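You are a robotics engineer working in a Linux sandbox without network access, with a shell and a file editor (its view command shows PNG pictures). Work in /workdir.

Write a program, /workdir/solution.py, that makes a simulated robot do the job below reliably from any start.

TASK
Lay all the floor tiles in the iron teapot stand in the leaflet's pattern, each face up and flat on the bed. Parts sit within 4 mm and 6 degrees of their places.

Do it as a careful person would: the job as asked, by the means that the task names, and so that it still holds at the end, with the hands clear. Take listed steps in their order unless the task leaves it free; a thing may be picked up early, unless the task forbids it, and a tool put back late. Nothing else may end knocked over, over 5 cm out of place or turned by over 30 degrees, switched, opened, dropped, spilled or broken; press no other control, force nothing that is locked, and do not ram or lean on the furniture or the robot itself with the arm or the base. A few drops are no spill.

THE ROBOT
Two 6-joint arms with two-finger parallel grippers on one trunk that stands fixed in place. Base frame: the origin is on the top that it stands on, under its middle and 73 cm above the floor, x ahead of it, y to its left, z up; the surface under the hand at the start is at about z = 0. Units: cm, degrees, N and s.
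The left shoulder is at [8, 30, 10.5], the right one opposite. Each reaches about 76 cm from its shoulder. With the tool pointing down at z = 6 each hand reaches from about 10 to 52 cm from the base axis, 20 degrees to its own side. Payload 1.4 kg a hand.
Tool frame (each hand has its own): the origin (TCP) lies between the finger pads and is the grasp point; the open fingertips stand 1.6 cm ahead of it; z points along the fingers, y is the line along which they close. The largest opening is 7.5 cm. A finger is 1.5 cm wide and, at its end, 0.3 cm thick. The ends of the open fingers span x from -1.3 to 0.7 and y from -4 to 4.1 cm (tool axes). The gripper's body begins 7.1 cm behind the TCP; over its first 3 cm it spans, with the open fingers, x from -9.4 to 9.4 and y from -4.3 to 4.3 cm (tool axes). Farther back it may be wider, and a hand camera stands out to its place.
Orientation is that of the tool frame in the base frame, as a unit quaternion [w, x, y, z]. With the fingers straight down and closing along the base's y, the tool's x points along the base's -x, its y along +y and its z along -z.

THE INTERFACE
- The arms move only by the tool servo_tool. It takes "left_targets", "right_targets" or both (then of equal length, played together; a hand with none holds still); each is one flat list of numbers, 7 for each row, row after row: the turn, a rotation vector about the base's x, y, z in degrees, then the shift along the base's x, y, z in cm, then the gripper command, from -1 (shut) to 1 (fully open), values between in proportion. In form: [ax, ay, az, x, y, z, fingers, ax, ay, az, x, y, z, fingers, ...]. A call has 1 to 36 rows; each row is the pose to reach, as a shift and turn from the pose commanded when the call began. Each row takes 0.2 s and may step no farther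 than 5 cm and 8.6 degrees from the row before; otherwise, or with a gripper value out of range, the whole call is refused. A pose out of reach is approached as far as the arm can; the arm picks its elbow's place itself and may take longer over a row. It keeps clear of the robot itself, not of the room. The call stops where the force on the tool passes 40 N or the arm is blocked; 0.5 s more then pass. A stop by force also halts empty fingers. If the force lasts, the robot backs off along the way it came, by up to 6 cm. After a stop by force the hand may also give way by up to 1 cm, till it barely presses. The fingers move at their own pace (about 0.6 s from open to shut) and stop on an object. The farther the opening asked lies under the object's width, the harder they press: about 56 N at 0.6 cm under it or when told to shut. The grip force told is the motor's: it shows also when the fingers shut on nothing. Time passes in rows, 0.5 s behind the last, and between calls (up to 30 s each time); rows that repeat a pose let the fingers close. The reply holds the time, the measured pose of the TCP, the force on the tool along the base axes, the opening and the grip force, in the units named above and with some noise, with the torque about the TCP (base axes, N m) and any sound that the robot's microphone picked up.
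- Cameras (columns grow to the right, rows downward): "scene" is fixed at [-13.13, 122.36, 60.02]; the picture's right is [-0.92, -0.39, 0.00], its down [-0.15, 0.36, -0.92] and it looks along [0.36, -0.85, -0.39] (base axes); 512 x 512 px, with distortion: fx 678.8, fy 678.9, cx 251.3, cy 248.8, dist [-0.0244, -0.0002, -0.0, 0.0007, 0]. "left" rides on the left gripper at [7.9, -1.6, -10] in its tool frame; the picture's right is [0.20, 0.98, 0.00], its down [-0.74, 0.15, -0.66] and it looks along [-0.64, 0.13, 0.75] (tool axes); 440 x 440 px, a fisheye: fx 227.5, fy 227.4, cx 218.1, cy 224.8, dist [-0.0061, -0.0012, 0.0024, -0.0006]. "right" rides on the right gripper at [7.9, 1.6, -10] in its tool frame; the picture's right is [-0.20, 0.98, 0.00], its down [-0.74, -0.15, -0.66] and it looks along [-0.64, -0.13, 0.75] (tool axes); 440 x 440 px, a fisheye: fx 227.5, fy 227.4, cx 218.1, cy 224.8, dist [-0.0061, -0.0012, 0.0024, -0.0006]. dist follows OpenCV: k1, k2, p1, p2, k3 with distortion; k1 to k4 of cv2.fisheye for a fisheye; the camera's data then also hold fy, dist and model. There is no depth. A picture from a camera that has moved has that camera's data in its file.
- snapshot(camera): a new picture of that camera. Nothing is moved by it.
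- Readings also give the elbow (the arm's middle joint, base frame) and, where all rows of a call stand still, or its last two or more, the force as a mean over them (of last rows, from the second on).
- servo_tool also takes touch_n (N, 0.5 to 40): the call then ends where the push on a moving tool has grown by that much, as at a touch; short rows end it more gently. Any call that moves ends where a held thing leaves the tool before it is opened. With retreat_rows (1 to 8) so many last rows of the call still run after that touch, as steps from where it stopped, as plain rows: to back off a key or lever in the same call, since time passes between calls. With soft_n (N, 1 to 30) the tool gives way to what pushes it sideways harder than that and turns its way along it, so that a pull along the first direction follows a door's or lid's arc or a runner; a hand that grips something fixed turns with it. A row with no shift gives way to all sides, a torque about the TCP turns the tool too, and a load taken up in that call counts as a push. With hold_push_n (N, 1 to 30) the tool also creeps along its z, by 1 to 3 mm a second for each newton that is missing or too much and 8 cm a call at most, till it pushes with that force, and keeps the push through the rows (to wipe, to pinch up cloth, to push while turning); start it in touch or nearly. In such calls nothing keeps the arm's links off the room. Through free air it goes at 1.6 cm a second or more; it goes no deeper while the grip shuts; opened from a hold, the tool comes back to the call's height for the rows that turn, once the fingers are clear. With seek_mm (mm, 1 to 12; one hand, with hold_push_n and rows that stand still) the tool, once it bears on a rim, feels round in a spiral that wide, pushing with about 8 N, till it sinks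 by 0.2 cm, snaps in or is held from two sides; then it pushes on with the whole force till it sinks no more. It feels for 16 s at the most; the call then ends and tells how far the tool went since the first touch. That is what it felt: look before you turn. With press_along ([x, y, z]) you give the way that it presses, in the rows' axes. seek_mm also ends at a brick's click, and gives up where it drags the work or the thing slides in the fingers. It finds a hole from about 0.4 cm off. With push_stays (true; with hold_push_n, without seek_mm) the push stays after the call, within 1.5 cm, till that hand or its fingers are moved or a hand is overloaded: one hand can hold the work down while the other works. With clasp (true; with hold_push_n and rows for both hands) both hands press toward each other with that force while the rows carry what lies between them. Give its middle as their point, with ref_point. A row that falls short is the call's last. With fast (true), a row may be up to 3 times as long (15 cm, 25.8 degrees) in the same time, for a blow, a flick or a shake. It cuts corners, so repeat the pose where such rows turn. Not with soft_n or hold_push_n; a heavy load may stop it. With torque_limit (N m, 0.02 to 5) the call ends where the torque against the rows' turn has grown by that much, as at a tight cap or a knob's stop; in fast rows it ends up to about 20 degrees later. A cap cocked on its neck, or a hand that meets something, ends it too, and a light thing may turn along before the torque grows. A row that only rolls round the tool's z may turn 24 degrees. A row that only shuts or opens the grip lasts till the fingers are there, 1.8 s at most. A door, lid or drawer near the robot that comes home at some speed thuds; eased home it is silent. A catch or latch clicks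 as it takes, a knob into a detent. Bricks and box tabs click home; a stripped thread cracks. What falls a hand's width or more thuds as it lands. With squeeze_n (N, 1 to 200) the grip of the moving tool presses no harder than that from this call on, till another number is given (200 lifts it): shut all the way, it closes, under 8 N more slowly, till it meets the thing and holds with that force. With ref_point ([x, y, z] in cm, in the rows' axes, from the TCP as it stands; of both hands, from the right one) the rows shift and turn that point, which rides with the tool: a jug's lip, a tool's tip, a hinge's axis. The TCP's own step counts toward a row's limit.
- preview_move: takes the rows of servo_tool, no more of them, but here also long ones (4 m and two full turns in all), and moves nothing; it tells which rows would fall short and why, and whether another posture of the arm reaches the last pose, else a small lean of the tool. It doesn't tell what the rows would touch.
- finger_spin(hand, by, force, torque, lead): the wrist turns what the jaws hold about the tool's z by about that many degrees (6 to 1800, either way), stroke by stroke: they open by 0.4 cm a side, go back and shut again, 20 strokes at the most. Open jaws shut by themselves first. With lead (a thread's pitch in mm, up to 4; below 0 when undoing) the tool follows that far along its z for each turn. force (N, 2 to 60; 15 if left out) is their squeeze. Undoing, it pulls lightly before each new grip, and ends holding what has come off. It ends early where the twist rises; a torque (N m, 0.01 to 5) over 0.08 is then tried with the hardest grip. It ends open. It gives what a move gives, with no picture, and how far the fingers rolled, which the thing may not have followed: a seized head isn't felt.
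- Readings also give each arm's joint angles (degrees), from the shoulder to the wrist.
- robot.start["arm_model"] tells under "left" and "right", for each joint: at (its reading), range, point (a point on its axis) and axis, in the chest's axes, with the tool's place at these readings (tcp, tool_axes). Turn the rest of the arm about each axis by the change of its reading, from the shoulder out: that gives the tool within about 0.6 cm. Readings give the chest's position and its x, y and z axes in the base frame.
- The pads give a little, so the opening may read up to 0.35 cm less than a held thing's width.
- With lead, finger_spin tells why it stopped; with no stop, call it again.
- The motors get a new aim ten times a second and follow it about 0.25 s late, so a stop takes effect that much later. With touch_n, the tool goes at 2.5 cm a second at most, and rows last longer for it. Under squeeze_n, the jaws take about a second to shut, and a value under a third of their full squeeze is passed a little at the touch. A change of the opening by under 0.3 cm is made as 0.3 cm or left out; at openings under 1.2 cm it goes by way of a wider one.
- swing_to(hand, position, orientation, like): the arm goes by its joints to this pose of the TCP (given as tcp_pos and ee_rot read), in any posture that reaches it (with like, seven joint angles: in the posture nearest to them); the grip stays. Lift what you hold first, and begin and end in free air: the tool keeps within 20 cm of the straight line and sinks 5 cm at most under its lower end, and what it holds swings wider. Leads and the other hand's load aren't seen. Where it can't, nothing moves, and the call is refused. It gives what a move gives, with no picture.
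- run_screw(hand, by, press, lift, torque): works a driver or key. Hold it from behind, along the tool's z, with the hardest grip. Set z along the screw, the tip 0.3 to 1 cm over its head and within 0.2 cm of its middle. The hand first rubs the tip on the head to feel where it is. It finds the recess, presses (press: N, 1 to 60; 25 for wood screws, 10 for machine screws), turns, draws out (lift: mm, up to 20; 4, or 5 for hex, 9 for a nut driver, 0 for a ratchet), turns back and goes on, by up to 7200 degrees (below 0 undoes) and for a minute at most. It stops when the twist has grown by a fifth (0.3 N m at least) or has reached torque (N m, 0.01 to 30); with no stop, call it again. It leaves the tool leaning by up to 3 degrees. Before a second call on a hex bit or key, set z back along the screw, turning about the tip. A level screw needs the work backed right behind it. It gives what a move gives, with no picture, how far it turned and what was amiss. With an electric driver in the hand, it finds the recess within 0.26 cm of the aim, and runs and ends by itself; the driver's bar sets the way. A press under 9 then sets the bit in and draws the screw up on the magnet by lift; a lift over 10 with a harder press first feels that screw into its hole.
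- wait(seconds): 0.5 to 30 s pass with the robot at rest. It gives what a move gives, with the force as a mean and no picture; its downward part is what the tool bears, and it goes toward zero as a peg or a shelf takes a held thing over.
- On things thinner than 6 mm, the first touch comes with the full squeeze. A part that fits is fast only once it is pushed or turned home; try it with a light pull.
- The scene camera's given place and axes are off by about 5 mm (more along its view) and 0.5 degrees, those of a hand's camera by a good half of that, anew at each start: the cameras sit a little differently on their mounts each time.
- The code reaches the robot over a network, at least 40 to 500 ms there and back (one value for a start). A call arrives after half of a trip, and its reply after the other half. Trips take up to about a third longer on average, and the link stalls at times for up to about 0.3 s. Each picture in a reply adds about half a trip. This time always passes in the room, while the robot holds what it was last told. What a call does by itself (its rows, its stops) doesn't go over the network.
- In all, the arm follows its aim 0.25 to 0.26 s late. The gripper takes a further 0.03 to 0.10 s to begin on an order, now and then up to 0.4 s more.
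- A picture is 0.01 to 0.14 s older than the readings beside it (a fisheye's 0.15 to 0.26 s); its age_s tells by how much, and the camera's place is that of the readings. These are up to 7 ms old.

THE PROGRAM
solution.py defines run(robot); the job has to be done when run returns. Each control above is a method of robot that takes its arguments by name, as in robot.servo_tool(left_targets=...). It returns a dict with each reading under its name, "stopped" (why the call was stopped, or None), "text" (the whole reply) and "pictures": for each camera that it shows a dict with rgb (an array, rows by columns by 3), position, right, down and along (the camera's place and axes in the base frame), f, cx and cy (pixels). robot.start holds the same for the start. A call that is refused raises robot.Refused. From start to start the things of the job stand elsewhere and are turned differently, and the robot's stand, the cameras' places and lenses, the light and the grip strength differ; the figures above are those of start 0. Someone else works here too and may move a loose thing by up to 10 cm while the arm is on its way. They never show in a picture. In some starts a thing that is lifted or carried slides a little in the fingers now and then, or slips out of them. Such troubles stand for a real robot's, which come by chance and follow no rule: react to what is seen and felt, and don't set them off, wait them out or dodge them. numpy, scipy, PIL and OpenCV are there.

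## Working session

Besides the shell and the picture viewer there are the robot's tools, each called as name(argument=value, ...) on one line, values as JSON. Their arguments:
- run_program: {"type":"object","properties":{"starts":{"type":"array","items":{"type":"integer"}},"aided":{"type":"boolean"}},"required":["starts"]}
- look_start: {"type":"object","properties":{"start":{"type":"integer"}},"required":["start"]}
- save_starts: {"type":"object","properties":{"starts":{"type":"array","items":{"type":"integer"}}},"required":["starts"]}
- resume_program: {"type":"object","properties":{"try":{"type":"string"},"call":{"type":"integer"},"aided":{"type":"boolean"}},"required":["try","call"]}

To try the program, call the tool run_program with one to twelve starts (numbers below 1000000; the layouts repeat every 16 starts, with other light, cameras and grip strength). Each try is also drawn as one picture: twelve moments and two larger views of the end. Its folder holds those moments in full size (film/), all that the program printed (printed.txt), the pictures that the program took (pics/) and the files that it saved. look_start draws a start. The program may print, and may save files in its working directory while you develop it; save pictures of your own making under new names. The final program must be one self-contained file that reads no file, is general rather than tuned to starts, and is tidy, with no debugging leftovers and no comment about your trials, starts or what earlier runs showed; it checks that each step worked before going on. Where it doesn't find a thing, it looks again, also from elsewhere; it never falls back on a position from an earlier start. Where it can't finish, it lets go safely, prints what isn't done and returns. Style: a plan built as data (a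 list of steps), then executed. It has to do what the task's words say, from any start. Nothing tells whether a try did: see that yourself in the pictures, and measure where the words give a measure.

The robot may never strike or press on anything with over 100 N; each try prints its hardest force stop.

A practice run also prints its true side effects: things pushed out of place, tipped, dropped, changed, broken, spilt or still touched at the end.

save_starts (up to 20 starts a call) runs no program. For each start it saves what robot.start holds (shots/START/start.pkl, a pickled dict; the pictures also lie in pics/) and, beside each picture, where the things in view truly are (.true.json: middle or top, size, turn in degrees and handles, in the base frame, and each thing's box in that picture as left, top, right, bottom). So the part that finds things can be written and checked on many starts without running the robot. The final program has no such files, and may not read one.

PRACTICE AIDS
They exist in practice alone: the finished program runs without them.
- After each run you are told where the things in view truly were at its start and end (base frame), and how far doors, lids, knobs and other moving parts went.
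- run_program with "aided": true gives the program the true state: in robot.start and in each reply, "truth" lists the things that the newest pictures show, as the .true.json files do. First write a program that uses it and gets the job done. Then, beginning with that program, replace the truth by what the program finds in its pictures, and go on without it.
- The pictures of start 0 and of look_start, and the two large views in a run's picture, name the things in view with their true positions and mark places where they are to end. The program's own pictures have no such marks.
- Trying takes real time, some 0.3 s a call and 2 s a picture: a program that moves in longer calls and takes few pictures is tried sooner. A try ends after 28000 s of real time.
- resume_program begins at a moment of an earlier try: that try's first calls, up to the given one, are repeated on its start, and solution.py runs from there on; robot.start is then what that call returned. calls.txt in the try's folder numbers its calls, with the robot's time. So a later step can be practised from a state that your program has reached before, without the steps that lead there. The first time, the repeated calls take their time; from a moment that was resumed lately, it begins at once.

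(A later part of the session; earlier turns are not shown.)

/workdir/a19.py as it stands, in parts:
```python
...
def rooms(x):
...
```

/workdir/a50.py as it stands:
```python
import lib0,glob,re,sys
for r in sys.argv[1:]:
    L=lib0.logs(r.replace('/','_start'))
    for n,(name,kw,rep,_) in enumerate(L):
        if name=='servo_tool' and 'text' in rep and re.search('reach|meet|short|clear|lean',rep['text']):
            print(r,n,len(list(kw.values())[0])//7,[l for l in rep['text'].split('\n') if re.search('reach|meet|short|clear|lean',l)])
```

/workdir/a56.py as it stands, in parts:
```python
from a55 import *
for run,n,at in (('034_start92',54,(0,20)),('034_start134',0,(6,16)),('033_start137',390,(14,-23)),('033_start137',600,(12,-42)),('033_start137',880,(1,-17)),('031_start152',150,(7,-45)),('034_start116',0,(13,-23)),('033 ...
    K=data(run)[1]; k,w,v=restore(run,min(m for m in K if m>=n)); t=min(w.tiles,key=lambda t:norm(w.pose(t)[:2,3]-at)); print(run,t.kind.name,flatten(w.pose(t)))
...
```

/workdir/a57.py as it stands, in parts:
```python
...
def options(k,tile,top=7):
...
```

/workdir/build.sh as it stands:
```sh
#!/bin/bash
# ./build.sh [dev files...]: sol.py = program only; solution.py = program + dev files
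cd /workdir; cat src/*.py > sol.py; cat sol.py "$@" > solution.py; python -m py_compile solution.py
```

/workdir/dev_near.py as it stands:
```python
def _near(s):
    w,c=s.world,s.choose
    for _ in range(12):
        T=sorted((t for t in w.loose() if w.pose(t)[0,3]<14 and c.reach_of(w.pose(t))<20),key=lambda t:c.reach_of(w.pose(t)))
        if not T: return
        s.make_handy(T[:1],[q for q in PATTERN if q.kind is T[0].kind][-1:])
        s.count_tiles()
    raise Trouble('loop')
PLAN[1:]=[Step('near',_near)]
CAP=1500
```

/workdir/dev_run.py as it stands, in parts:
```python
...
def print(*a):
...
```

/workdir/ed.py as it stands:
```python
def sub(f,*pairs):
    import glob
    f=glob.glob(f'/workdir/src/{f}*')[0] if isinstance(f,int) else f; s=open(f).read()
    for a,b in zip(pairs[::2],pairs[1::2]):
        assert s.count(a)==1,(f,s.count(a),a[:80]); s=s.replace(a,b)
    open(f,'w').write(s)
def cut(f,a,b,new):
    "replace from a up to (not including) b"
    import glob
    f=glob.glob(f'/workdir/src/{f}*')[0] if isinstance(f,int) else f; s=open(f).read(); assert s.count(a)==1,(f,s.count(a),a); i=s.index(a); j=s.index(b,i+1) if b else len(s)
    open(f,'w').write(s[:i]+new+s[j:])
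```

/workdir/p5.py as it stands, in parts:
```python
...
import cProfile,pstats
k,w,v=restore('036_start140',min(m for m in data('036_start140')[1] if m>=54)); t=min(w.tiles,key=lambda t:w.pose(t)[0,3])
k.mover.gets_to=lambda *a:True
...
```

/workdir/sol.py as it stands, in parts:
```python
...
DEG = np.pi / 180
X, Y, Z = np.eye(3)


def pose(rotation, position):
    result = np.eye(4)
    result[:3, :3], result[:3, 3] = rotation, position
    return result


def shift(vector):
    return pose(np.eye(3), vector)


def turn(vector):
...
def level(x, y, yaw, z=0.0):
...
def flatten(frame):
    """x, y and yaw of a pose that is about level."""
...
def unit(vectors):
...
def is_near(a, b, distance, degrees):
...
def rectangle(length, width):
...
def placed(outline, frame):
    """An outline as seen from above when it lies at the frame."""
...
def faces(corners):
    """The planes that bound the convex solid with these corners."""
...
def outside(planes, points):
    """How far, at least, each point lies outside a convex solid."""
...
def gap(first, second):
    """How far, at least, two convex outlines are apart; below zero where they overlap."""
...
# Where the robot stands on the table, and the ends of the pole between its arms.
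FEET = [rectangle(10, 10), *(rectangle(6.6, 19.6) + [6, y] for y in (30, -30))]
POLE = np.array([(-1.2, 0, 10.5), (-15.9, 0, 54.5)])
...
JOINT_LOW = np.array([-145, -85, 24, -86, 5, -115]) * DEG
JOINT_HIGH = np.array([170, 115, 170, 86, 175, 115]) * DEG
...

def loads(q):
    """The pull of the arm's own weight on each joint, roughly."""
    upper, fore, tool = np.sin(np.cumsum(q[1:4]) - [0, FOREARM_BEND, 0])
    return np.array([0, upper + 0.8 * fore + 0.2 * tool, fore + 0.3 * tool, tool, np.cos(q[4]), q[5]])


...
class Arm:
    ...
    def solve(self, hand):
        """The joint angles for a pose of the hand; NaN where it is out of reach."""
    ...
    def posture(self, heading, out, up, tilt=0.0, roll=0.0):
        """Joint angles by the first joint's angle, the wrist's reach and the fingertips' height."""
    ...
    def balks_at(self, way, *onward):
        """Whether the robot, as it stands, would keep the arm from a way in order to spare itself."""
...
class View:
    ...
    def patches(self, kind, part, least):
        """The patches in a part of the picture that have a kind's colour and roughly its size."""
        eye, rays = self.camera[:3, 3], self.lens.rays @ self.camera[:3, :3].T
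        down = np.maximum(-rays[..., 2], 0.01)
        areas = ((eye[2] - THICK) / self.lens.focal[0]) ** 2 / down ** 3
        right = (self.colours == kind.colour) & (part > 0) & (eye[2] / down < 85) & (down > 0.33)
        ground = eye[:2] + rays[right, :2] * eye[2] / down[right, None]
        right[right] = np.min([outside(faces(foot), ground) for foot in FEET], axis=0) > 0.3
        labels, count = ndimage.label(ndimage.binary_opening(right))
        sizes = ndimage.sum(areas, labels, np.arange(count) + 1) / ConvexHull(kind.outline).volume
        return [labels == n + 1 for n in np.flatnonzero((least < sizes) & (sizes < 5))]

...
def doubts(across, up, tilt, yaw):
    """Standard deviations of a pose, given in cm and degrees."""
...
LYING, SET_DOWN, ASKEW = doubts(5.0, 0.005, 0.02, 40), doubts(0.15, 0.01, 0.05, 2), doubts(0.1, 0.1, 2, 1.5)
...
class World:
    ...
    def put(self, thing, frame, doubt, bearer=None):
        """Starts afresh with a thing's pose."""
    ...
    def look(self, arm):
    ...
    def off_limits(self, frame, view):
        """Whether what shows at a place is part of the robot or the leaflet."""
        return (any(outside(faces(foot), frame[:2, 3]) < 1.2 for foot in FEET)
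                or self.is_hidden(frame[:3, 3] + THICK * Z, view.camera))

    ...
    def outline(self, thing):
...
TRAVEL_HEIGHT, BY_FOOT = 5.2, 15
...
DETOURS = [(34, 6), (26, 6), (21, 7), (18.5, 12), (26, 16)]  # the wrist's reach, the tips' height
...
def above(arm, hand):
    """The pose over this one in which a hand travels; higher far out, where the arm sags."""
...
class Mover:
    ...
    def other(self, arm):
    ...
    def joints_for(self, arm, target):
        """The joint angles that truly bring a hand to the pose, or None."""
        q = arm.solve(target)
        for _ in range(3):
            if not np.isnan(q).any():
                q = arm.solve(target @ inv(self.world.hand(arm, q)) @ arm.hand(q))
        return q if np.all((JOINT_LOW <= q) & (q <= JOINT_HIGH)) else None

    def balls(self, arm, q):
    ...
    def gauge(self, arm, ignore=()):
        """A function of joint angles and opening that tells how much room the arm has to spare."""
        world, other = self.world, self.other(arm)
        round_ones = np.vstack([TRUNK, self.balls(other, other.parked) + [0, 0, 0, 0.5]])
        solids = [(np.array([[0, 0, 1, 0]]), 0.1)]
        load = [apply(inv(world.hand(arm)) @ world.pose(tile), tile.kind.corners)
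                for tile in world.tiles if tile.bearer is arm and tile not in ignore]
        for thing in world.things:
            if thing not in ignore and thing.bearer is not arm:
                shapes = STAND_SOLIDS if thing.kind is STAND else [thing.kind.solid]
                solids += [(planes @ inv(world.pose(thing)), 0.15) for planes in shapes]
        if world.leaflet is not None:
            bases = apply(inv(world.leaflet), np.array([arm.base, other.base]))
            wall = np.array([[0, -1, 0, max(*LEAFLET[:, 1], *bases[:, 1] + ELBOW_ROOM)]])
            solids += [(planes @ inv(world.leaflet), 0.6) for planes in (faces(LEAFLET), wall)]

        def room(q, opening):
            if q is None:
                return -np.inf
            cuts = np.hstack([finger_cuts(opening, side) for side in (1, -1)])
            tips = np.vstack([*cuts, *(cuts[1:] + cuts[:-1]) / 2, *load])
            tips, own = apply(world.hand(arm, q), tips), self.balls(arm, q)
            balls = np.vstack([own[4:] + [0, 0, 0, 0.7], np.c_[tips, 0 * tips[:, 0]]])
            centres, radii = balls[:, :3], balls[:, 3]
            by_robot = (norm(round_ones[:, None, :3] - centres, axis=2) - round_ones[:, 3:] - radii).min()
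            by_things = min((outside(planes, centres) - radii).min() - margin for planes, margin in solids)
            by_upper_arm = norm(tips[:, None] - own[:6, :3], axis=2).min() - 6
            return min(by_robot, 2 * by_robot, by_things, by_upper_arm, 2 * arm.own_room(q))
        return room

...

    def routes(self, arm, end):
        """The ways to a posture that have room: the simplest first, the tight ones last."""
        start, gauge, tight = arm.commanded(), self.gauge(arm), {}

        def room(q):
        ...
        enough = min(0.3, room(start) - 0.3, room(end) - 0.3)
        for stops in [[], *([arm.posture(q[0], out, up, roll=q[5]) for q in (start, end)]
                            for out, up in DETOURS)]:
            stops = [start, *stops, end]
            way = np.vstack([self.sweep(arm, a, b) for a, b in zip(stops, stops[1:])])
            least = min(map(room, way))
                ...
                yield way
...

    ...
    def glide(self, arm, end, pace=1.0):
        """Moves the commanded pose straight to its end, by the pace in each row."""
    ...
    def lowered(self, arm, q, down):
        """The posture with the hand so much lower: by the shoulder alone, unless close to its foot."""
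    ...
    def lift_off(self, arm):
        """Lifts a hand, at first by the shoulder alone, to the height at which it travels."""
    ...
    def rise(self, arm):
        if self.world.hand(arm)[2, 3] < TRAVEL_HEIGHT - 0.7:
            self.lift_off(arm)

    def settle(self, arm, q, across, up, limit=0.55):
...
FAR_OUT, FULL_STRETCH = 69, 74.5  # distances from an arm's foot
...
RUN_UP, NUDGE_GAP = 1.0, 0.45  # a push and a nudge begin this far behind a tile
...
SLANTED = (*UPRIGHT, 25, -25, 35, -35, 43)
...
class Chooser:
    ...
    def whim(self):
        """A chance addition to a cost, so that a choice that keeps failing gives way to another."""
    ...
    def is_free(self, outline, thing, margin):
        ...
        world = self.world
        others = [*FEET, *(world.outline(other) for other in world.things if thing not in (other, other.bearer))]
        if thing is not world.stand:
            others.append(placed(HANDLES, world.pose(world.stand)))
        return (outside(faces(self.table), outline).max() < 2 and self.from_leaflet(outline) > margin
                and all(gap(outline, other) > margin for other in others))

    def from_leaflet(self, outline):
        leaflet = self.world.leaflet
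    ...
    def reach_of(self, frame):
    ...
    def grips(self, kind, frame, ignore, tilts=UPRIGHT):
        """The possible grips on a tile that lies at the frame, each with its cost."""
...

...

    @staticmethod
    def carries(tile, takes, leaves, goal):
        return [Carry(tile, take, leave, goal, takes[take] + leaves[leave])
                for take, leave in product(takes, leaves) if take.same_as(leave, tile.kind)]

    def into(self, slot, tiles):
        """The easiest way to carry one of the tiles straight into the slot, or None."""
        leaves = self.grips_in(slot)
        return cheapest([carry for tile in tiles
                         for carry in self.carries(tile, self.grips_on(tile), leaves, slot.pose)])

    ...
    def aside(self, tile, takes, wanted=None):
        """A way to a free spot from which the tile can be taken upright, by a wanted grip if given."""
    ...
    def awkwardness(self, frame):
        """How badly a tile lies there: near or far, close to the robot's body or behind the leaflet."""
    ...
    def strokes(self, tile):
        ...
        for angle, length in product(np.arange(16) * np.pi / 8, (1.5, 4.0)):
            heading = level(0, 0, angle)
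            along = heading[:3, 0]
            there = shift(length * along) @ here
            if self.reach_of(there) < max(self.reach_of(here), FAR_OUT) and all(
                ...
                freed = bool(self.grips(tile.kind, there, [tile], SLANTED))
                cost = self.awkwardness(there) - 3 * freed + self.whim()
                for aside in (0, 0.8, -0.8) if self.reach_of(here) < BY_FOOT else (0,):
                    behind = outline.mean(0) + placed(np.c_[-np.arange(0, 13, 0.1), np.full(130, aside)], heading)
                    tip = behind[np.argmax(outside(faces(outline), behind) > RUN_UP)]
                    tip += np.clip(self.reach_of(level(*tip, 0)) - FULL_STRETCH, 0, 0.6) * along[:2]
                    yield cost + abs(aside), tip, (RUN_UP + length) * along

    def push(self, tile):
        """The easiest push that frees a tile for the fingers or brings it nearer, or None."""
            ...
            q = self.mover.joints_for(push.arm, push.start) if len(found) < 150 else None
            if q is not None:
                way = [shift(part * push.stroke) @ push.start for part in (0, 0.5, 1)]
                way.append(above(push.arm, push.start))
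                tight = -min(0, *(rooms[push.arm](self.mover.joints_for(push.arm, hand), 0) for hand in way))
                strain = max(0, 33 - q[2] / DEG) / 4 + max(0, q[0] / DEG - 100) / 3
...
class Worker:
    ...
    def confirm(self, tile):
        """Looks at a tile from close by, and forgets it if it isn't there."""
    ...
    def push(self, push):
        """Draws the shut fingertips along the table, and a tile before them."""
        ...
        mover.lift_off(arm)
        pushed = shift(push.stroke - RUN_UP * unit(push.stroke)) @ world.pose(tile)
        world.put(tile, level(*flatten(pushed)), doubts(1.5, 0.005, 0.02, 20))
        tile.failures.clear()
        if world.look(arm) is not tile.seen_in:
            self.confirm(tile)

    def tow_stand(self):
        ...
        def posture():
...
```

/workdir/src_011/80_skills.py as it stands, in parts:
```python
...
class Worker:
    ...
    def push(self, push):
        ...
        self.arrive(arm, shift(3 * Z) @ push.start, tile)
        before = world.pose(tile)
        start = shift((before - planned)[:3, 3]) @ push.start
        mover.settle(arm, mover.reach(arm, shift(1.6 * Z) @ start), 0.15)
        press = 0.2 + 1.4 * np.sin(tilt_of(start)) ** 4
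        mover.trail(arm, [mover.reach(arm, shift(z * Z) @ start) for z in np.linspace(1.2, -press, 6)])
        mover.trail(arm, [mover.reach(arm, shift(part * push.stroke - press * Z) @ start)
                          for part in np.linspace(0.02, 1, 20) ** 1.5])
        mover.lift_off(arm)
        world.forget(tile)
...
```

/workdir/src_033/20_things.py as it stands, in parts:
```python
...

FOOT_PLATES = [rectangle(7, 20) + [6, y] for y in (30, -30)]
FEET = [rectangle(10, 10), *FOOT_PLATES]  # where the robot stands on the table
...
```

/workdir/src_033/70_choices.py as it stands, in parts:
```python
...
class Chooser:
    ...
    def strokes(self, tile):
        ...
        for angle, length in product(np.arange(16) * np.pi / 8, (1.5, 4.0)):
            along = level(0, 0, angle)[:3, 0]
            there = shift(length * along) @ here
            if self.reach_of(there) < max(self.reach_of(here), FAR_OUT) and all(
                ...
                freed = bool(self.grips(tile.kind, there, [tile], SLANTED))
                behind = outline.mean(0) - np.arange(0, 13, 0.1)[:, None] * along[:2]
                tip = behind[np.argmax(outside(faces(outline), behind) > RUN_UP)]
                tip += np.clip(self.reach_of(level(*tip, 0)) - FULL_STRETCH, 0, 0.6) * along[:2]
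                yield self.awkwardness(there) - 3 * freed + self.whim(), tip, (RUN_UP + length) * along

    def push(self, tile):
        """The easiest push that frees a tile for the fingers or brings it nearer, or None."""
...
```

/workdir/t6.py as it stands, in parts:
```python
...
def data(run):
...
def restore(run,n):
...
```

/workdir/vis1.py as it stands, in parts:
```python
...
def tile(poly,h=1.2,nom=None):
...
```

```bash
cd /workdir && python3 - <<'E'
from ed import *
sub(10,'''X, Y, Z = np.eye(3)


def pose(rotation, position):
    result = np.eye(4)
    result[:3, :3], result[:3, 3] = rotation, position
    return result


def shift(vector):
    return pose(np.eye(3), vector)
''','''X, Y, Z = np.eye(3)
ORIGIN = np.eye(4)


def pose(rotation, position):
    result = ORIGIN.copy()
    result[:3, :3], result[:3, 3] = rotation, position
    return result


def shift(vector):
    return pose(ORIGIN[:3, :3], vector)
''')
sub(60,'''self.balls(other, other.parked) + [0, 0, 0, 0.5]''','''self.balls(other, other.parked) + [0, 0, 0, 1.1]''',
'''    def routes(self, arm, end):
''','''    @staticmethod
    def stopovers(arm, q):
        """Postures that lead to q from nearer the arm's foot."""
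        hand, out = arm.hand(q), (arm.hand(q)[:3, 3] - arm.base) * [1, 1, 0]
        return [*(arm.posture(q[0], reach, up, roll=q[5]) for reach, up in DETOURS),
                *(arm.solve(shift(min(reach - norm(out), 0) * (unit(out) - 0.3 * Z)) @ hand)
                  for reach in (50, 46))]

    def routes(self, arm, end):
''',
'''        for stops in [[], *([arm.posture(q[0], out, up, roll=q[5]) for q in (start, end)]
                            for out, up in DETOURS)]:
            stops = [start, *stops, end]
''','''        detours = zip(self.stopovers(arm, start), self.stopovers(arm, end))
        for stops in [(), *filter(within_range, detours)]:
            stops = [start, *stops, end]
''',
'''        return q if np.all((JOINT_LOW <= q) & (q <= JOINT_HIGH)) else None''','''        return q if within_range(q) else None''',
'''        if self.world.hand(arm)[2, 3] < TRAVEL_HEIGHT - 0.7:
            self.lift_off(arm)
''','''        """Lifts a hand if it is low. One that has fallen short may first have to step aside."""
        hand = self.world.hand(arm)
        if hand[2, 3] > TRAVEL_HEIGHT - 0.7:
            return
        if arm.adrift and arm.balks_at([self.lowered(arm, arm.joints, -2)]):
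            room = self.gauge(arm, self.world.tiles)
            steps = [self.joints_for(arm, shift([x, y, 1]) @ hand) for x, y in product((1.2, -1.2), repeat=2)]
            self.glide(arm, arm.hand(max(arm.joints, *steps, key=lambda q: room(q, arm.opening))))
        self.lift_off(arm)
''')
sub(30,'''def loads(q):''','''def within_range(q):
    return np.all((JOINT_LOW <= q) & (q <= JOINT_HIGH))


def loads(q):''')
sub(70,'''                for aside in (0, 0.8, -0.8) if self.reach_of(here) < BY_FOOT else (0,):
                    behind = outline.mean(0) + placed(np.c_[-np.arange(0, 13, 0.1), np.full(130, aside)], heading)
                    tip = behind[np.argmax(outside(faces(outline), behind) > RUN_UP)]
                    tip += np.clip(self.reach_of(level(*tip, 0)) - FULL_STRETCH, 0, 0.6) * along[:2]
                    yield cost + abs(aside), tip, (RUN_UP + length) * along
''','''                behind = outline.mean(0) - np.arange(0, 13, 0.1)[:, None] * along[:2]
                tip = behind[np.argmax(outside(faces(outline), behind) > RUN_UP)]
                tip += np.clip(self.reach_of(level(*tip, 0)) - FULL_STRETCH, 0, 0.6) * along[:2]
                if cost < self.awkwardness(here) + 0.5 + 0.3 * self.setbacks:
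                    yield cost + self.whim(), tip, (RUN_UP + length) * along
''','''- 3 * freed + self.whim()''','''- 3 * freed''',
'''            heading = level(0, 0, angle)
            along = heading[:3, 0]
''','''            along = level(0, 0, angle)[:3, 0]
''',
'''            if q is not None:
                way = [shift(part * push.stroke) @ push.start for part in (0, 0.5, 1)]
                way.append(above(push.arm, push.start))
''','''            if rooms[push.arm](q, 0) > -1:
                way = [shift(part * push.stroke) @ push.start for part in (0, 0.5, 1)]
                way += [above(push.arm, hand) for hand in way[::2]]
''')
sub(80,'''        pushed = shift(push.stroke - RUN_UP * unit(push.stroke)) @ world.pose(tile)
        world.put(tile, level(*flatten(pushed)), doubts(1.5, 0.005, 0.02, 20))
        tile.failures.clear()
        if world.look(arm) is not tile.seen_in:
            self.confirm(tile)
''','''        before = world.pose(tile)
        pushed = shift(push.stroke - RUN_UP * unit(push.stroke)) @ before
        world.put(tile, level(*flatten(pushed)), doubts(1.5, 0.005, 0.02, 20))
        if world.look(arm) is not tile.seen_in:
            self.confirm(tile)
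        if not is_near(world.pose(tile), before, 0.4, 8):
            tile.failures.clear()
''')
E
grep -n "np.eye(4)" src/*.py | cut -c1-150; ./build.sh; timeout 500 python3 a57.py 036/140 54 8
```

```text
src/10_geometry.py:29:ORIGIN = np.eye(4)
src/50_world.py:122:        thing.bearer, thing.anchor = bearer, np.eye(4)
src/50_world.py:239:        in_shade = apart(self.mount(view.arm) @ seen.pose, np.eye(4)) < 1.5 and view.opening < 5.3
src/55_fallen.py:45:            changes = np.array([np.eye(4), *map(twist, random.normal(0, step * play, (1500 // count, 6)))])
src/70_choices.py:189:            near, back = (self.mover.joints_for(arm, frame @ holds[arm] @ step) for step in (np.eye(4), STEP_BACK))
src/70_choices.py:202:        hanging = np.eye(4) if tile.back else inv(hold)
src/80_skills.py:454:        first = self.hand_for(tile, np.eye(4))
src/80_skills.py:458:                      for step in (np.eye(4), STEP_BACK))
src/80_skills.py:476:        mover, arm, hold = self.mover, tile.bearer, self.hand_for(tile, np.eye(4))
[ 0.3  20.55  2.03]
[(29.4, [-0.7, 24.5], [1.9, -4.6]), (30.1, [0.8, 25.7], [-0.0, -5.0]), (32.8, [1.9, 23.5], [-1.0, -2.3]), (33.3, [2.4, 22.4], [-1.8, -1.8]), (35.4, [0.8, 25.7], [-0.0, -2.5]), (36.8, [2.8, 21.6], [-2.3, -1.0])]
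plan 5.148081541061401
   right [ 1.91 -4.62] [-0.74 24.49] tilt 45 [ 97.  30. 106.   1.  76. -97.] end room 1.7 2 1.5s
   right [ 1.91 -4.62] [-0.63 24.54] tilt 20 [103.  53.  50.  59.  96. -62.] end room 0.0 0 1.5s
   right [ 1.91 -4.62] [-0.36 24.65] tilt 45 [102.  39.  81.  24. 116.  32.] end room 0.2 0 1.4s
   right [ 1.91 -4.62] [-0.74 24.49] tilt 52 [ 96.  29. 114. -13.  74. -96.] end room 1.3 1 1.5s
   right [ 1.91 -4.62] [-0.63 24.54] tilt 35 [102.  35.  90.  21.  91. -80.] end room 0.6 1 1.4s
   right [ 1.91 -4.62] [-0.46 24.61] tilt 45 [ 95.  30. 106.   2. 100.  97.] end room 1.3 2 1.4s
   left [ 1.91 -4.62] [-0.52 24.58] tilt 35 [134.   2. 137.  72.  72. -62.] end room 1.5 1 1.2s
   left [ 1.91 -4.62] [-0.39 24.63] tilt 35 [138.   2. 137.  73. 100.  66.] end room 1.6 1 1.2s
```

```bash
cd /workdir && sed -i 's/np\.eye(4)/ORIGIN/' src/5*.py src/7*.py src/8*.py && ./build.sh && cat > a59.py <<'E'
from a57 import *
def show(k,t):
    w=k.world; G=k.choose.grips(t.kind,w.pose(t),[t],SLANTED); out=[]
    for g in sorted(G,key=G.get)[:4]:
        a=g.arm; a.joints=a.parked; a.aim=a.hand(a.parked); a.grip=a.opening=4
        out.append(f'{a.name[0]}{g.degrees}/{g.tilt}:{len(list(k.mover.routes(a,k.mover.reach(a,above(a,w.pose(t)@g.pose())))))}')
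    print(t.kind.name,flatten(w.pose(t))/[1,1,DEG],len(G),out)
    if not G: options(k,t,5)
k,w,v=restore('036_start140',min(m for m in data('036_start140')[1] if m>=54)); t=min(w.tiles,key=lambda t:w.pose(t)[0,3])
for p in ((1.2,20.2,113),(1.18,17.24,109),(1.7,17.7,106),(0.8,19,112),(0.6,18.3,116)):
    w.put(t,level(p[0],p[1],p[2]*DEG),SET_DOWN); show(k,t)
for run,n,at in (('034_start134',0,(6,16)),('033_start137',390,(14,-23)),('033_start137',600,(12,-42)),('033_start137',880,(1,-17)),('031_start152',150,(7,-45)),('034_start116',0,(13,-23)),('036_start210',0,(0,15))):
    K=data(run)[1]; k,w,v=restore(run,min(m for m in K if m>=n)); show(k,min(w.tiles,key=lambda t:norm(w.pose(t)[:2,3]-at)))
E
timeout 550 python3 a59.py
```

```text
large triangle [  1.2  20.2 113. ] 0 []
plan 4.552898406982422
large triangle [  1.18  17.24 109.  ] 1 ['l180/-12:5']
large triangle [  1.7  17.7 106. ] 0 []
plan 5.295366048812866
   right [ 1.91 -4.62] [ 0.94 21.  ] tilt 45 [ 91.  28. 102.   9.  72. -16.] end room -0.4 5 1.2s
   right [ 1.91 -4.62] [ 0.95 21.  ] tilt 35 [ 96.  26. 105.  16.  78. -98.] end room 1.2 3 1.6s
   right [ 1.91 -4.62] [ 1.08 21.05] tilt 20 [102.  49.  57.  59. 101. -44.] end room 0.4 0 1.9s
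   right [ 1.91 -4.62] [ 1.05 21.04] tilt 20 [102.  42.  70.  50.  96. -61.] end room 0.0 0 1.3s
   right [ 1.91 -4.62] [ 1.22 21.11] tilt 45 [ 93.  23. 116.  -2. 100.  97.] end room 1.2 3 1.4s
large triangle [  0.8  19.  112. ] 0 []
plan 6.429921627044678
   right [ 1.91 -4.62] [-0.09 22.63] tilt 35 [ 97.  29. 100.  18.  78. -98.] end room 0.6 2 1.6s
   right [ 1.91 -4.62] [ 0.01 22.67] tilt 20 [102.  47.  62.  54.  96. -61.] end room 0.5 0 1.7s
   right [ 1.91 -4.62] [-0.1  22.63] tilt 45 [ 96.  26. 112.  -1.  76. -97.] end room 1.7 2 1.6s
   right [ 1.91 -4.62] [ 0.17 22.74] tilt 45 [ 94.  26. 111.  -1. 100.  97.] end room 1.5 2 2.4s
   right [ 1.91 -4.62] [ 0.1  22.71] tilt 35 [94. 29. 99. 18. 97. 98.] end room -0.5 2 2.2s
large triangle [  0.6  18.3 116. ] 0 []
plan 14.379940032958984
   right [ 3.54 -3.54] [-0.86 20.82] tilt 35 [ 90.  28. 102.  16.  84.  80.] end room 0.6 3 2.1s
   right [ 3.54 -3.54] [-0.92 20.75] tilt 35 [ 98.  26. 105.  16.  78. -98.] end room 1.6 3 2.1s
   right [ 3.54 -3.54] [-0.8  20.88] tilt 35 [ 95.  26. 105.  16.  97.  98.] end room 1.4 3 2.0s
   right [ 3.54 -3.54] [-0.93 20.75] tilt 20 [102.  37.  79.  45.  90. -80.] end room 0.7 1 2.0s
   right [ 3.54 -3.54] [-0.79 20.89] tilt 45 [ 90.  25. 114.  -3.  83.  80.] end room 2.5 3 2.1s
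large triangle [  5.79  15.88 153.15] 0 []
plan 17.00512719154358
   left [ 4.62 -1.91] [ 2.89 17.9 ] tilt 20 [ 93.  -5. 136.  65.  94.  71.] end room 2.1 5 1.8s
   right [ 4.62 -1.91] [ 2.88 17.88] tilt 20 [ 99.  32.  90.  39.  93. -77.] end room 0.1 1 2.2s
   right [ 4.62 -1.91] [ 2.88 17.88] tilt 20 [87. 32. 89. 39. 88. 81.] end room 0.0 3 2.2s
   right [ 4.62 -1.91] [ 2.94 18.02] tilt 35 [ 86.  23. 110.  12.  86.  82.] end room 1.8 3 1.7s
   left [ 4.62 -1.91] [ 2.88 17.88] tilt 20 [ 86.  -7. 139.  66.  91.  82.] end room 1.7 5 1.2s
small triangle [  13.82  -23.34 -129.05] 2 ['l0/35:7', 'l0/43:7']
red flower [ 13.13 -41.64  23.89] 4 ['r0/-25:4', 'r270/-25:7', 'r0/-35:4', 'r270/-35:7']
blue flower [  1.21 -17.17  57.83] 2 ['r90/-25:1', 'r90/-35:1']
long border [  8.83 -44.7    5.21] 3 ['r0/-25:4', 'r0/-35:4', 'r180/-35:7']
large triangle [  13.05  -22.85 -152.38] 0 []
plan 13.03080701828003
   left [1.91 4.62] [ 11.9 -24.9] tilt 35 [79. 37. 88. 17. 87. 81.] end room 1.6 0 1.7s
   right [1.91 4.62] [ 11.61 -24.78] tilt 35 [ 55.   3. 139.  73.  81. -75.] end room 1.2 4 1.2s
   right [1.91 4.62] [ 11.61 -24.78] tilt 35 [ 28.   3. 139.  73.  97.  72.] end room 1.3 7 1.2s
   left [1.91 4.62] [ 11.78 -24.85] tilt 20 [78. 56. 47. 56. 82. 62.] end room 0.8 0 2.2s
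   left [1.91 4.62] [ 11.81 -24.86] tilt 35 [76. 42. 78. 24. 75. 64.] end room 1.5 0 1.8s
large triangle [-1.03 15.06 71.96] 0 []
plan 15.781513452529907
   right [ 4.62 -1.91] [-3.61 16.49] tilt 35 [ 95.  22. 112.   7.  83.  79.] end room 3.1 2 1.9s
   left [ 1.91 -4.62] [-1.46 17.4 ] tilt 20 [ 97.  -7. 138.  66.  86.  94.] end room 1.7 5 1.2s
   right [ 4.62 -1.91] [-3.65 16.39] tilt 20 [98. 28. 95. 33. 92. 98.] end room 0.5 3 1.5s
   right [ 3.54 -3.54] [-2.46 16.86] tilt 45 [ 92.  25. 104.   9.  58. -34.] end room 0.6 3 1.6s
   right [ 1.91 -4.62] [-1.69 17.31] tilt 45 [ 91.  26. 104.   9.  58. -34.] end room 0.4 3 1.8s
```

```bash
cd /workdir && python3 - <<'E'
from ed import *
sub(20,'rectangle(6.6, 19.6)','rectangle(7, 20)')
sub(40,'for foot in FEET], axis=0) > 0.3','for foot in FEET], axis=0) > 0.1')
sub(50,'frame[:2, 3]) < 1.2 for foot','frame[:2, 3]) < 0.8 for foot')
sub(70,'''        others = [*FEET, *(world.outline(other) for other in world.things if thing not in (other, other.bearer))]
''','''        others = [world.outline(other) for other in world.things if thing not in (other, other.bearer)]
''','''                and all(gap(outline, other) > margin for other in others))
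''','''                and all(gap(outline, other) > margin for other in others)
                and all(gap(outline, foot) > margin - 0.6 for foot in FEET))
''')
E
./build.sh dev_log.py dev_run.py dev_near.py && sed -i 's/^for run,n,at in (/for run,n,at in sys.argv[1:] and (/; s/,(1.18,17.24,109),(1.7,17.7,106),(0.8,19,112),(0.6,18.3,116)/,(0.3,20.55,116)/' a59.py && timeout 550 python3 a59.py
```

```text
large triangle [  1.2  20.2 113. ] 0 []
plan 6.99507737159729
   left [ 1.91 -4.62] [ 0.6  24.07] tilt 35 [130.   1. 138.  73. 100.  66.] end room 1.3 3 1.3s
   left [ 1.91 -4.62] [ 0.59 24.07] tilt 35 [140.   1. 138.  72. 104.  60.] end room 1.0 3 1.4s
large triangle [  0.3   20.55 116.  ] 0 []
plan 7.964030504226685
   right [ 1.91 -4.62] [-0.73 24.49] tilt 45 [ 97.  30. 106.   1.  76. -97.] end room 1.7 2 1.8s
   right [ 1.91 -4.62] [-0.62 24.54] tilt 20 [103.  53.  50.  59.  96. -62.] end room 0.0 0 2.0s
   right [ 1.91 -4.62] [-0.36 24.65] tilt 45 [102.  39.  81.  24. 116.  32.] end room 0.2 0 2.4s
   right [ 1.91 -4.62] [-0.74 24.49] tilt 52 [ 96.  29. 114. -13.  74. -96.] end room 1.3 1 2.4s
   right [ 1.91 -4.62] [-0.63 24.53] tilt 35 [102.  35.  90.  21.  91. -80.] end room 0.6 1 1.9s
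```

run_program(starts=[156,140,92,134])

```text
start 156: the program ran to its end; ended at 401 s after 169 calls; force stops 0; side effects: none; picture: runs/037_start156/film.png
truly, at the start (base frame, cm): iron teapot stand middle [33.4, -6.0, 1.1], turned -91.0 degrees; long border tile middle [44.3, -4.6, 0.6], turned -92.0 degrees; long border tile middle [21.5, -12.9, 0.6], turned -87.0 degrees; short border tile middle [31.9, 18.8, 0.6], turned -1.0 degrees; short border tile middle [40.5, -31.2, 0.6], turned -114.0 degrees; small triangle tile middle [14.9, 3.3, 0.6], turned 104.0 degrees; small triangle tile middle [23.0, 37.5, 0.6], turned 3.0 degrees; small triangle tile middle [8.4, -0.6, 0.6], turned 46.0 degrees; large triangle tile middle [51.5, 26.5, 0.6], turned 137.0 degrees; large triangle tile middle [0.0, 20.6, 0.6], turned 116.0 degrees; large triangle tile middle [36.1, -47.3, 0.6], turned -168.0 degrees; large triangle tile middle [32.2, -36.0, 0.6], turned 92.0 degrees; flower tile middle [51.7, 13.5, 0.6], turned 146.0 degrees; flower tile middle [20.9, -30.8, 0.6], turned 111.0 degrees; flower tile middle [36.3, 35.1, 0.6], turned 49.0 degrees; tile leaflet middle [58.1, -13.3, 13.3], turned -88.0 degrees
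truly, at the end (base frame, cm): iron teapot stand middle [33.4, -6.0, 1.1], turned -91.0 degrees; long border tile middle [44.3, -4.6, 0.6], turned -92.0 degrees; long border tile middle [21.5, -12.9, 0.6], turned -87.0 degrees; short border tile middle [31.9, 18.8, 0.6], turned -1.0 degrees; short border tile middle [40.5, -31.2, 0.6], turned -114.0 degrees; small triangle tile middle [14.9, 3.3, 0.6], turned 104.0 degrees; small triangle tile middle [23.0, 37.5, 0.6], turned 3.0 degrees; small triangle tile middle [16.0, -16.8, 0.6], turned -100.0 degrees; small triangle tile middle [8.4, -0.6, 0.6], turned 46.0 degrees; large triangle tile middle [51.5, 26.5, 0.6], turned 137.0 degrees; large triangle tile middle [18.1, 9.3, 0.6], turned 118.0 degrees; large triangle tile middle [36.1, -47.3, 0.6], turned -168.0 degrees; large triangle tile middle [32.2, -36.0, 0.6], turned 92.0 degrees; flower tile middle [51.7, 13.5, 0.6], turned 146.0 degrees; flower tile middle [20.9, -30.8, 0.6], turned 111.0 degrees; flower tile middle [36.3, 35.1, 0.6], turned 49.0 degrees
67 near: the right arm stopped: it fell short
95 near: the right hand can't come down to a large triangle
real 650 cpu 231

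start 140: the program ran to its end; ended at 614 s after 227 calls; force stops 0; side effects: none; picture: runs/037_start140/film.png
truly, at the start (base frame, cm): iron teapot stand middle [33.4, -6.0, 1.1], turned -91.0 degrees; long border tile middle [44.3, -4.6, 0.6], turned -92.0 degrees; long border tile middle [21.5, -12.9, 0.6], turned -87.0 degrees; short border tile middle [31.9, 18.8, 0.6], turned -1.0 degrees; short border tile middle [40.5, -31.2, 0.6], turned -114.0 degrees; small triangle tile middle [14.9, 3.3, 0.6], turned 104.0 degrees; small triangle tile middle [23.0, 37.5, 0.6], turned 3.0 degrees; small triangle tile middle [16.0, -16.8, 0.6], turned -100.0 degrees; small triangle tile middle [8.4, -0.6, 0.6], turned 46.0 degrees; large triangle tile middle [51.5, 26.5, 0.6], turned 137.0 degrees; large triangle tile middle [0.0, 20.6, 0.6], turned 116.0 degrees; large triangle tile middle [36.1, -47.3, 0.6], turned -168.0 degrees; large triangle tile middle [32.2, -36.0, 0.6], turned 92.0 degrees; flower tile middle [51.7, 13.5, 0.6], turned 146.0 degrees; flower tile middle [20.9, -30.8, 0.6], turned 111.0 degrees; flower tile middle [36.3, 35.1, 0.6], turned 49.0 degrees
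truly, at the end (base frame, cm): iron teapot stand middle [33.4, -6.0, 1.1], turned -91.0 degrees; long border tile middle [44.3, -4.6, 0.6], turned -92.0 degrees; long border tile middle [21.5, -12.9, 0.6], turned -87.0 degrees; short border tile middle [31.9, 18.8, 0.6], turned -1.0 degrees; short border tile middle [40.5, -31.2, 0.6], turned -114.0 degrees; small triangle tile middle [14.9, 3.3, 0.6], turned 104.0 degrees; small triangle tile middle [23.0, 37.5, 0.6], turned 3.0 degrees; small triangle tile middle [16.0, -16.8, 0.6], turned -100.0 degrees; small triangle tile middle [8.4, -0.6, 0.6], turned 46.0 degrees; large triangle tile middle [51.5, 26.5, 0.6], turned 137.0 degrees; large triangle tile middle [20.7, 11.3, 0.6], turned 124.0 degrees; large triangle tile middle [36.1, -47.3, 0.6], turned -168.0 degrees; large triangle tile middle [32.2, -36.0, 0.6], turned 92.0 degrees; flower tile middle [51.7, 13.5, 0.6], turned 146.0 degrees; flower tile middle [20.9, -30.8, 0.6], turned 111.0 degrees; flower tile middle [36.3, 35.1, 0.6], turned 49.0 degrees
71 near: the right arm stopped: it fell short
100 near: a large triangle isn't to be seen where it lay
real 817 cpu 275

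start 92: the program ran to its end; ended at 612 s after 230 calls; force stops 0; side effects: none; picture: runs/037_start92/film.png
truly, at the start (base frame, cm): iron teapot stand middle [33.4, -6.0, 1.1], turned -91.0 degrees; long border tile middle [44.3, -4.6, 0.6], turned -92.0 degrees; long border tile middle [21.5, -12.9, 0.6], turned -87.0 degrees; short border tile middle [31.9, 18.8, 0.6], turned -1.0 degrees; short border tile middle [40.5, -31.2, 0.6], turned -114.0 degrees; small triangle tile middle [14.9, 3.3, 0.6], turned 104.0 degrees; small triangle tile middle [23.0, 37.5, 0.6], turned 3.0 degrees; small triangle tile middle [16.0, -16.8, 0.6], turned -100.0 degrees; small triangle tile middle [8.4, -0.6, 0.6], turned 46.0 degrees; large triangle tile middle [51.5, 26.5, 0.6], turned 137.0 degrees; large triangle tile middle [0.0, 20.6, 0.6], turned 116.0 degrees; large triangle tile middle [36.1, -47.3, 0.6], turned -168.0 degrees; large triangle tile middle [32.2, -36.0, 0.6], turned 92.0 degrees; flower tile middle [51.7, 13.5, 0.6], turned 146.0 degrees; flower tile middle [20.9, -30.8, 0.6], turned 111.0 degrees; flower tile middle [36.3, 35.1, 0.6], turned 49.0 degrees
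truly, at the end (base frame, cm): iron teapot stand middle [33.4, -6.0, 1.1], turned -91.0 degrees; long border tile middle [44.3, -4.6, 0.6], turned -92.0 degrees; long border tile middle [21.5, -12.9, 0.6], turned -87.0 degrees; short border tile middle [31.9, 18.8, 0.6], turned -1.0 degrees; short border tile middle [40.5, -31.2, 0.6], turned -114.0 degrees; small triangle tile middle [14.9, 3.3, 0.6], turned 104.0 degrees; small triangle tile middle [23.0, 37.5, 0.6], turned 3.0 degrees; small triangle tile middle [16.0, -16.8, 0.6], turned -100.0 degrees; small triangle tile middle [8.4, -0.6, 0.6], turned 46.0 degrees; large triangle tile middle [51.5, 26.5, 0.6], turned 137.0 degrees; large triangle tile middle [0.1, 21.1, 0.6], turned 109.0 degrees; large triangle tile middle [36.1, -47.3, 0.6], turned -168.0 degrees; large triangle tile middle [32.2, -36.0, 0.6], turned 92.0 degrees; flower tile middle [20.9, -30.8, 0.6], turned 111.0 degrees; flower tile middle [36.3, 35.1, 0.6], turned 49.0 degrees
77 near: no hand can get at a large triangle
89 near: no hand can get at a large triangle
230 Not done: near
230 Not done: take the hands away
real 887 cpu 342

start 134: the program ran to its end; ended at 212 s after 103 calls; force stops 0; side effects: none; picture: runs/037_start134/film.png
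truly, at the start (base frame, cm): iron teapot stand middle [32.5, -15.0, 1.1], turned -90.0 degrees; long border tile middle [45.2, -11.5, 0.6], turned -83.0 degrees; long border tile middle [21.1, -16.4, 0.6], turned -101.0 degrees; short border tile middle [28.0, 12.1, 0.6], turned 36.0 degrees; short border tile middle [56.0, -48.7, 0.6], turned 152.0 degrees; small triangle tile middle [16.5, 8.4, 0.6], turned 85.0 degrees; small triangle tile middle [40.0, 4.9, 0.6], turned 160.0 degrees; small triangle tile middle [42.2, -42.2, 0.6], turned 91.0 degrees; small triangle tile middle [17.2, -37.9, 0.6], turned -88.0 degrees; large triangle tile middle [47.2, 13.3, 0.6], turned -114.0 degrees; large triangle tile middle [6.6, 15.9, 0.6], turned 152.0 degrees; large triangle tile middle [52.0, -40.1, 0.6], turned 4.0 degrees; large triangle tile middle [35.4, -42.8, 0.6], turned -93.0 degrees; flower tile middle [9.5, -4.9, 0.6], turned -90.0 degrees; flower tile middle [44.2, -28.1, 0.6], turned -152.0 degrees; flower tile middle [39.1, 29.2, 0.6], turned -139.0 degrees
truly, at the end (base frame, cm): iron teapot stand middle [32.5, -15.0, 1.1], turned -90.0 degrees; long border tile middle [45.2, -11.5, 0.6], turned -83.0 degrees; long border tile middle [21.1, -16.4, 0.6], turned -101.0 degrees; short border tile middle [28.0, 12.1, 0.6], turned 36.0 degrees; short border tile middle [56.0, -48.7, 0.6], turned 152.0 degrees; small triangle tile middle [16.5, 8.4, 0.6], turned 85.0 degrees; small triangle tile middle [40.0, 4.9, 0.6], turned 160.0 degrees; small triangle tile middle [42.2, -42.2, 0.6], turned 91.0 degrees; small triangle tile middle [17.2, -37.9, 0.6], turned -88.0 degrees; large triangle tile middle [20.4, 1.0, 0.6], turned 167.0 degrees; large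 triangle tile middle [52.0, -40.1, 0.6], turned 4.0 degrees; large triangle tile middle [35.4, -42.8, 0.6], turned -93.0 degrees; flower tile middle [9.5, -4.9, 0.6], turned -90.0 degrees; flower tile middle [44.2, -28.1, 0.6], turned -152.0 degrees; flower tile middle [39.1, 29.2, 0.6], turned -139.0 degrees
real 436 cpu 153
```

```bash
cd /workdir; for s in 156 140 92; do echo == $s; grep -vE "learn|sink|unload|find_stand" runs/037_start$s/trace.txt | cut -c1-120 | head -19; done; python3 a50.py 037/156 037/140 037/92 037/134 | sed 's/out of reach, approached as far as the arm can//' | cut -c1-170 | head -12
```

```text
== 156
  53 push large triangle [  0.27  20.56 116.14] right tilt 35 [ 1.91 -4.62  0.  ]
  67 !! near: the right arm stopped: it fell short
  89 push large triangle [  0.28  20.56 116.29] right tilt 35 [ 1.91 -4.62  0.  ]
  95 !! near: the right hand can't come down to a large triangle
 110 push large triangle [  0.63  20.49 112.55] left tilt 35 [ 1.91 -4.62  0.  ]
 127 confirm large triangle [  2.25  16.75 112.44]
 131   confirm large triangle [  3.13  16.58 117.42]
 139 take large triangle [  3.13  16.58 117.42] left 180 -25
 154   take [-0.78  0.03 -0.72  1.5   3.03  2.77] open 3.37
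 154 set_aside [ 18.72   8.84 117.42]
 167   let_go 
== 140
  59 push large triangle [  0.28  20.55 116.13] right tilt 35 [ 0.96 -2.31  0.  ]
  71 !! near: the right arm stopped: it fell short
  96 push large triangle [  0.29  20.53 116.25] left tilt 35 [ 1.91 -4.62  0.  ]
 100 !! near: a large triangle isn't to be seen where it lay
 107 confirm large triangle [  0.29  20.53 116.25]
 113   confirm large triangle [  1.05  20.23 110.33]
 120 push large triangle [  1.05  20.23 110.33] left tilt 35 [ 1.91 -4.62  0.  ]
 135 !! near: the left arm stopped: it fell short
 137 !! near: the left arm stopped: it fell short
 140 !! near: the left arm stopped: it fell short
 160 push large triangle [  1.1   20.18 110.46] right tilt 20 [-1.77  1.77  0.  ]
 163 !! near: a large triangle doesn't lie as it was last seen
 175 push large triangle [  1.78  17.95 103.56] right tilt 20 [ 3.54 -3.54  0.  ]
 198 take large triangle [  5.67  16.   124.22] left 180 -25
 212   take [-0.69  0.02 -0.83  1.15  2.18 -0.09] open 3.36
 212 set_aside [ 21.23  11.27 124.22]
 225   let_go 
== 92
  59 push large triangle [  0.29  20.54 116.07] right tilt 35 [ 0.96 -2.31  0.  ]
  73 confirm large triangle [  1.43  19.65 109.14]
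  77   confirm large triangle [  1.38  19.7  109.18]
  77 !! near: no hand can get at a large triangle
  86 confirm large triangle [  1.39  19.71 109.16]
  89   confirm large triangle [  1.38  19.71 109.16]
  89 !! near: no hand can get at a large triangle
  96 confirm large triangle [  1.38  19.71 109.16]
  99   confirm large triangle [  1.39  19.71 109.15]
  99 !! near: no hand can get at a large triangle
 106 confirm large triangle [  1.39  19.71 109.15]
 109   confirm large triangle [  1.38  19.72 109.14]
 109 !! near: no hand can get at a large triangle
 118 push large triangle [  1.38  19.72 109.14] left tilt 20 [-1.77  1.77  0.  ]
 136 push large triangle [  1.06  20.05 104.49] left tilt 20 [-0.96  2.31  0.  ]
 163 push large triangle [  0.57  20.39 104.59] left tilt 20 [-0.96  2.31  0.  ]
 183 push large triangle [  0.14  20.9  104.52] right tilt 35 [-0.96  2.31  0.  ]
 209 push large triangle [ -0.45  22.12 114.93] right tilt 52 [ 0.96 -2.31  0.  ]
 223 confirm large triangle [  0.12  20.73 115.07]
037/156 67 25 ["right hand : row 10 (row 10: the arm would meet the robot's body; short by 0.4 cm and 0.0 degrees)"]
037/140 71 25 ["right hand : row 22 (row 22: the arm would meet the robot's body; short by 0.4 cm and 0.0 degrees)"]
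037/140 135 7 ["left hand : row 3 (row 3: the arm would meet the robot's body; short by 0.3 cm and 0.0 degrees)"]
037/140 137 4 ["left hand : row 1 (row 1: the arm would meet the robot's body; short by 0.9 cm and 0.0 degrees)"]
037/140 140 7 ["left hand : row 3 (row 3: the arm would meet the robot's body; short by 0.3 cm and 0.0 degrees)"]
037/92 228 15 ['right hand : row 9 (row 9: the arm would meet the other arm; short by 0.3 cm and 4.0 degrees)']
037/92 229 19 ['right hand : row 1 (row 1: the arm would meet the other arm; short by 0.9 cm and 8.0 degrees)']
037/92 230 36 ['right hand : row 1 (row 1: the arm would meet the other arm; short by 0.5 cm and 8.0 degrees)']
```

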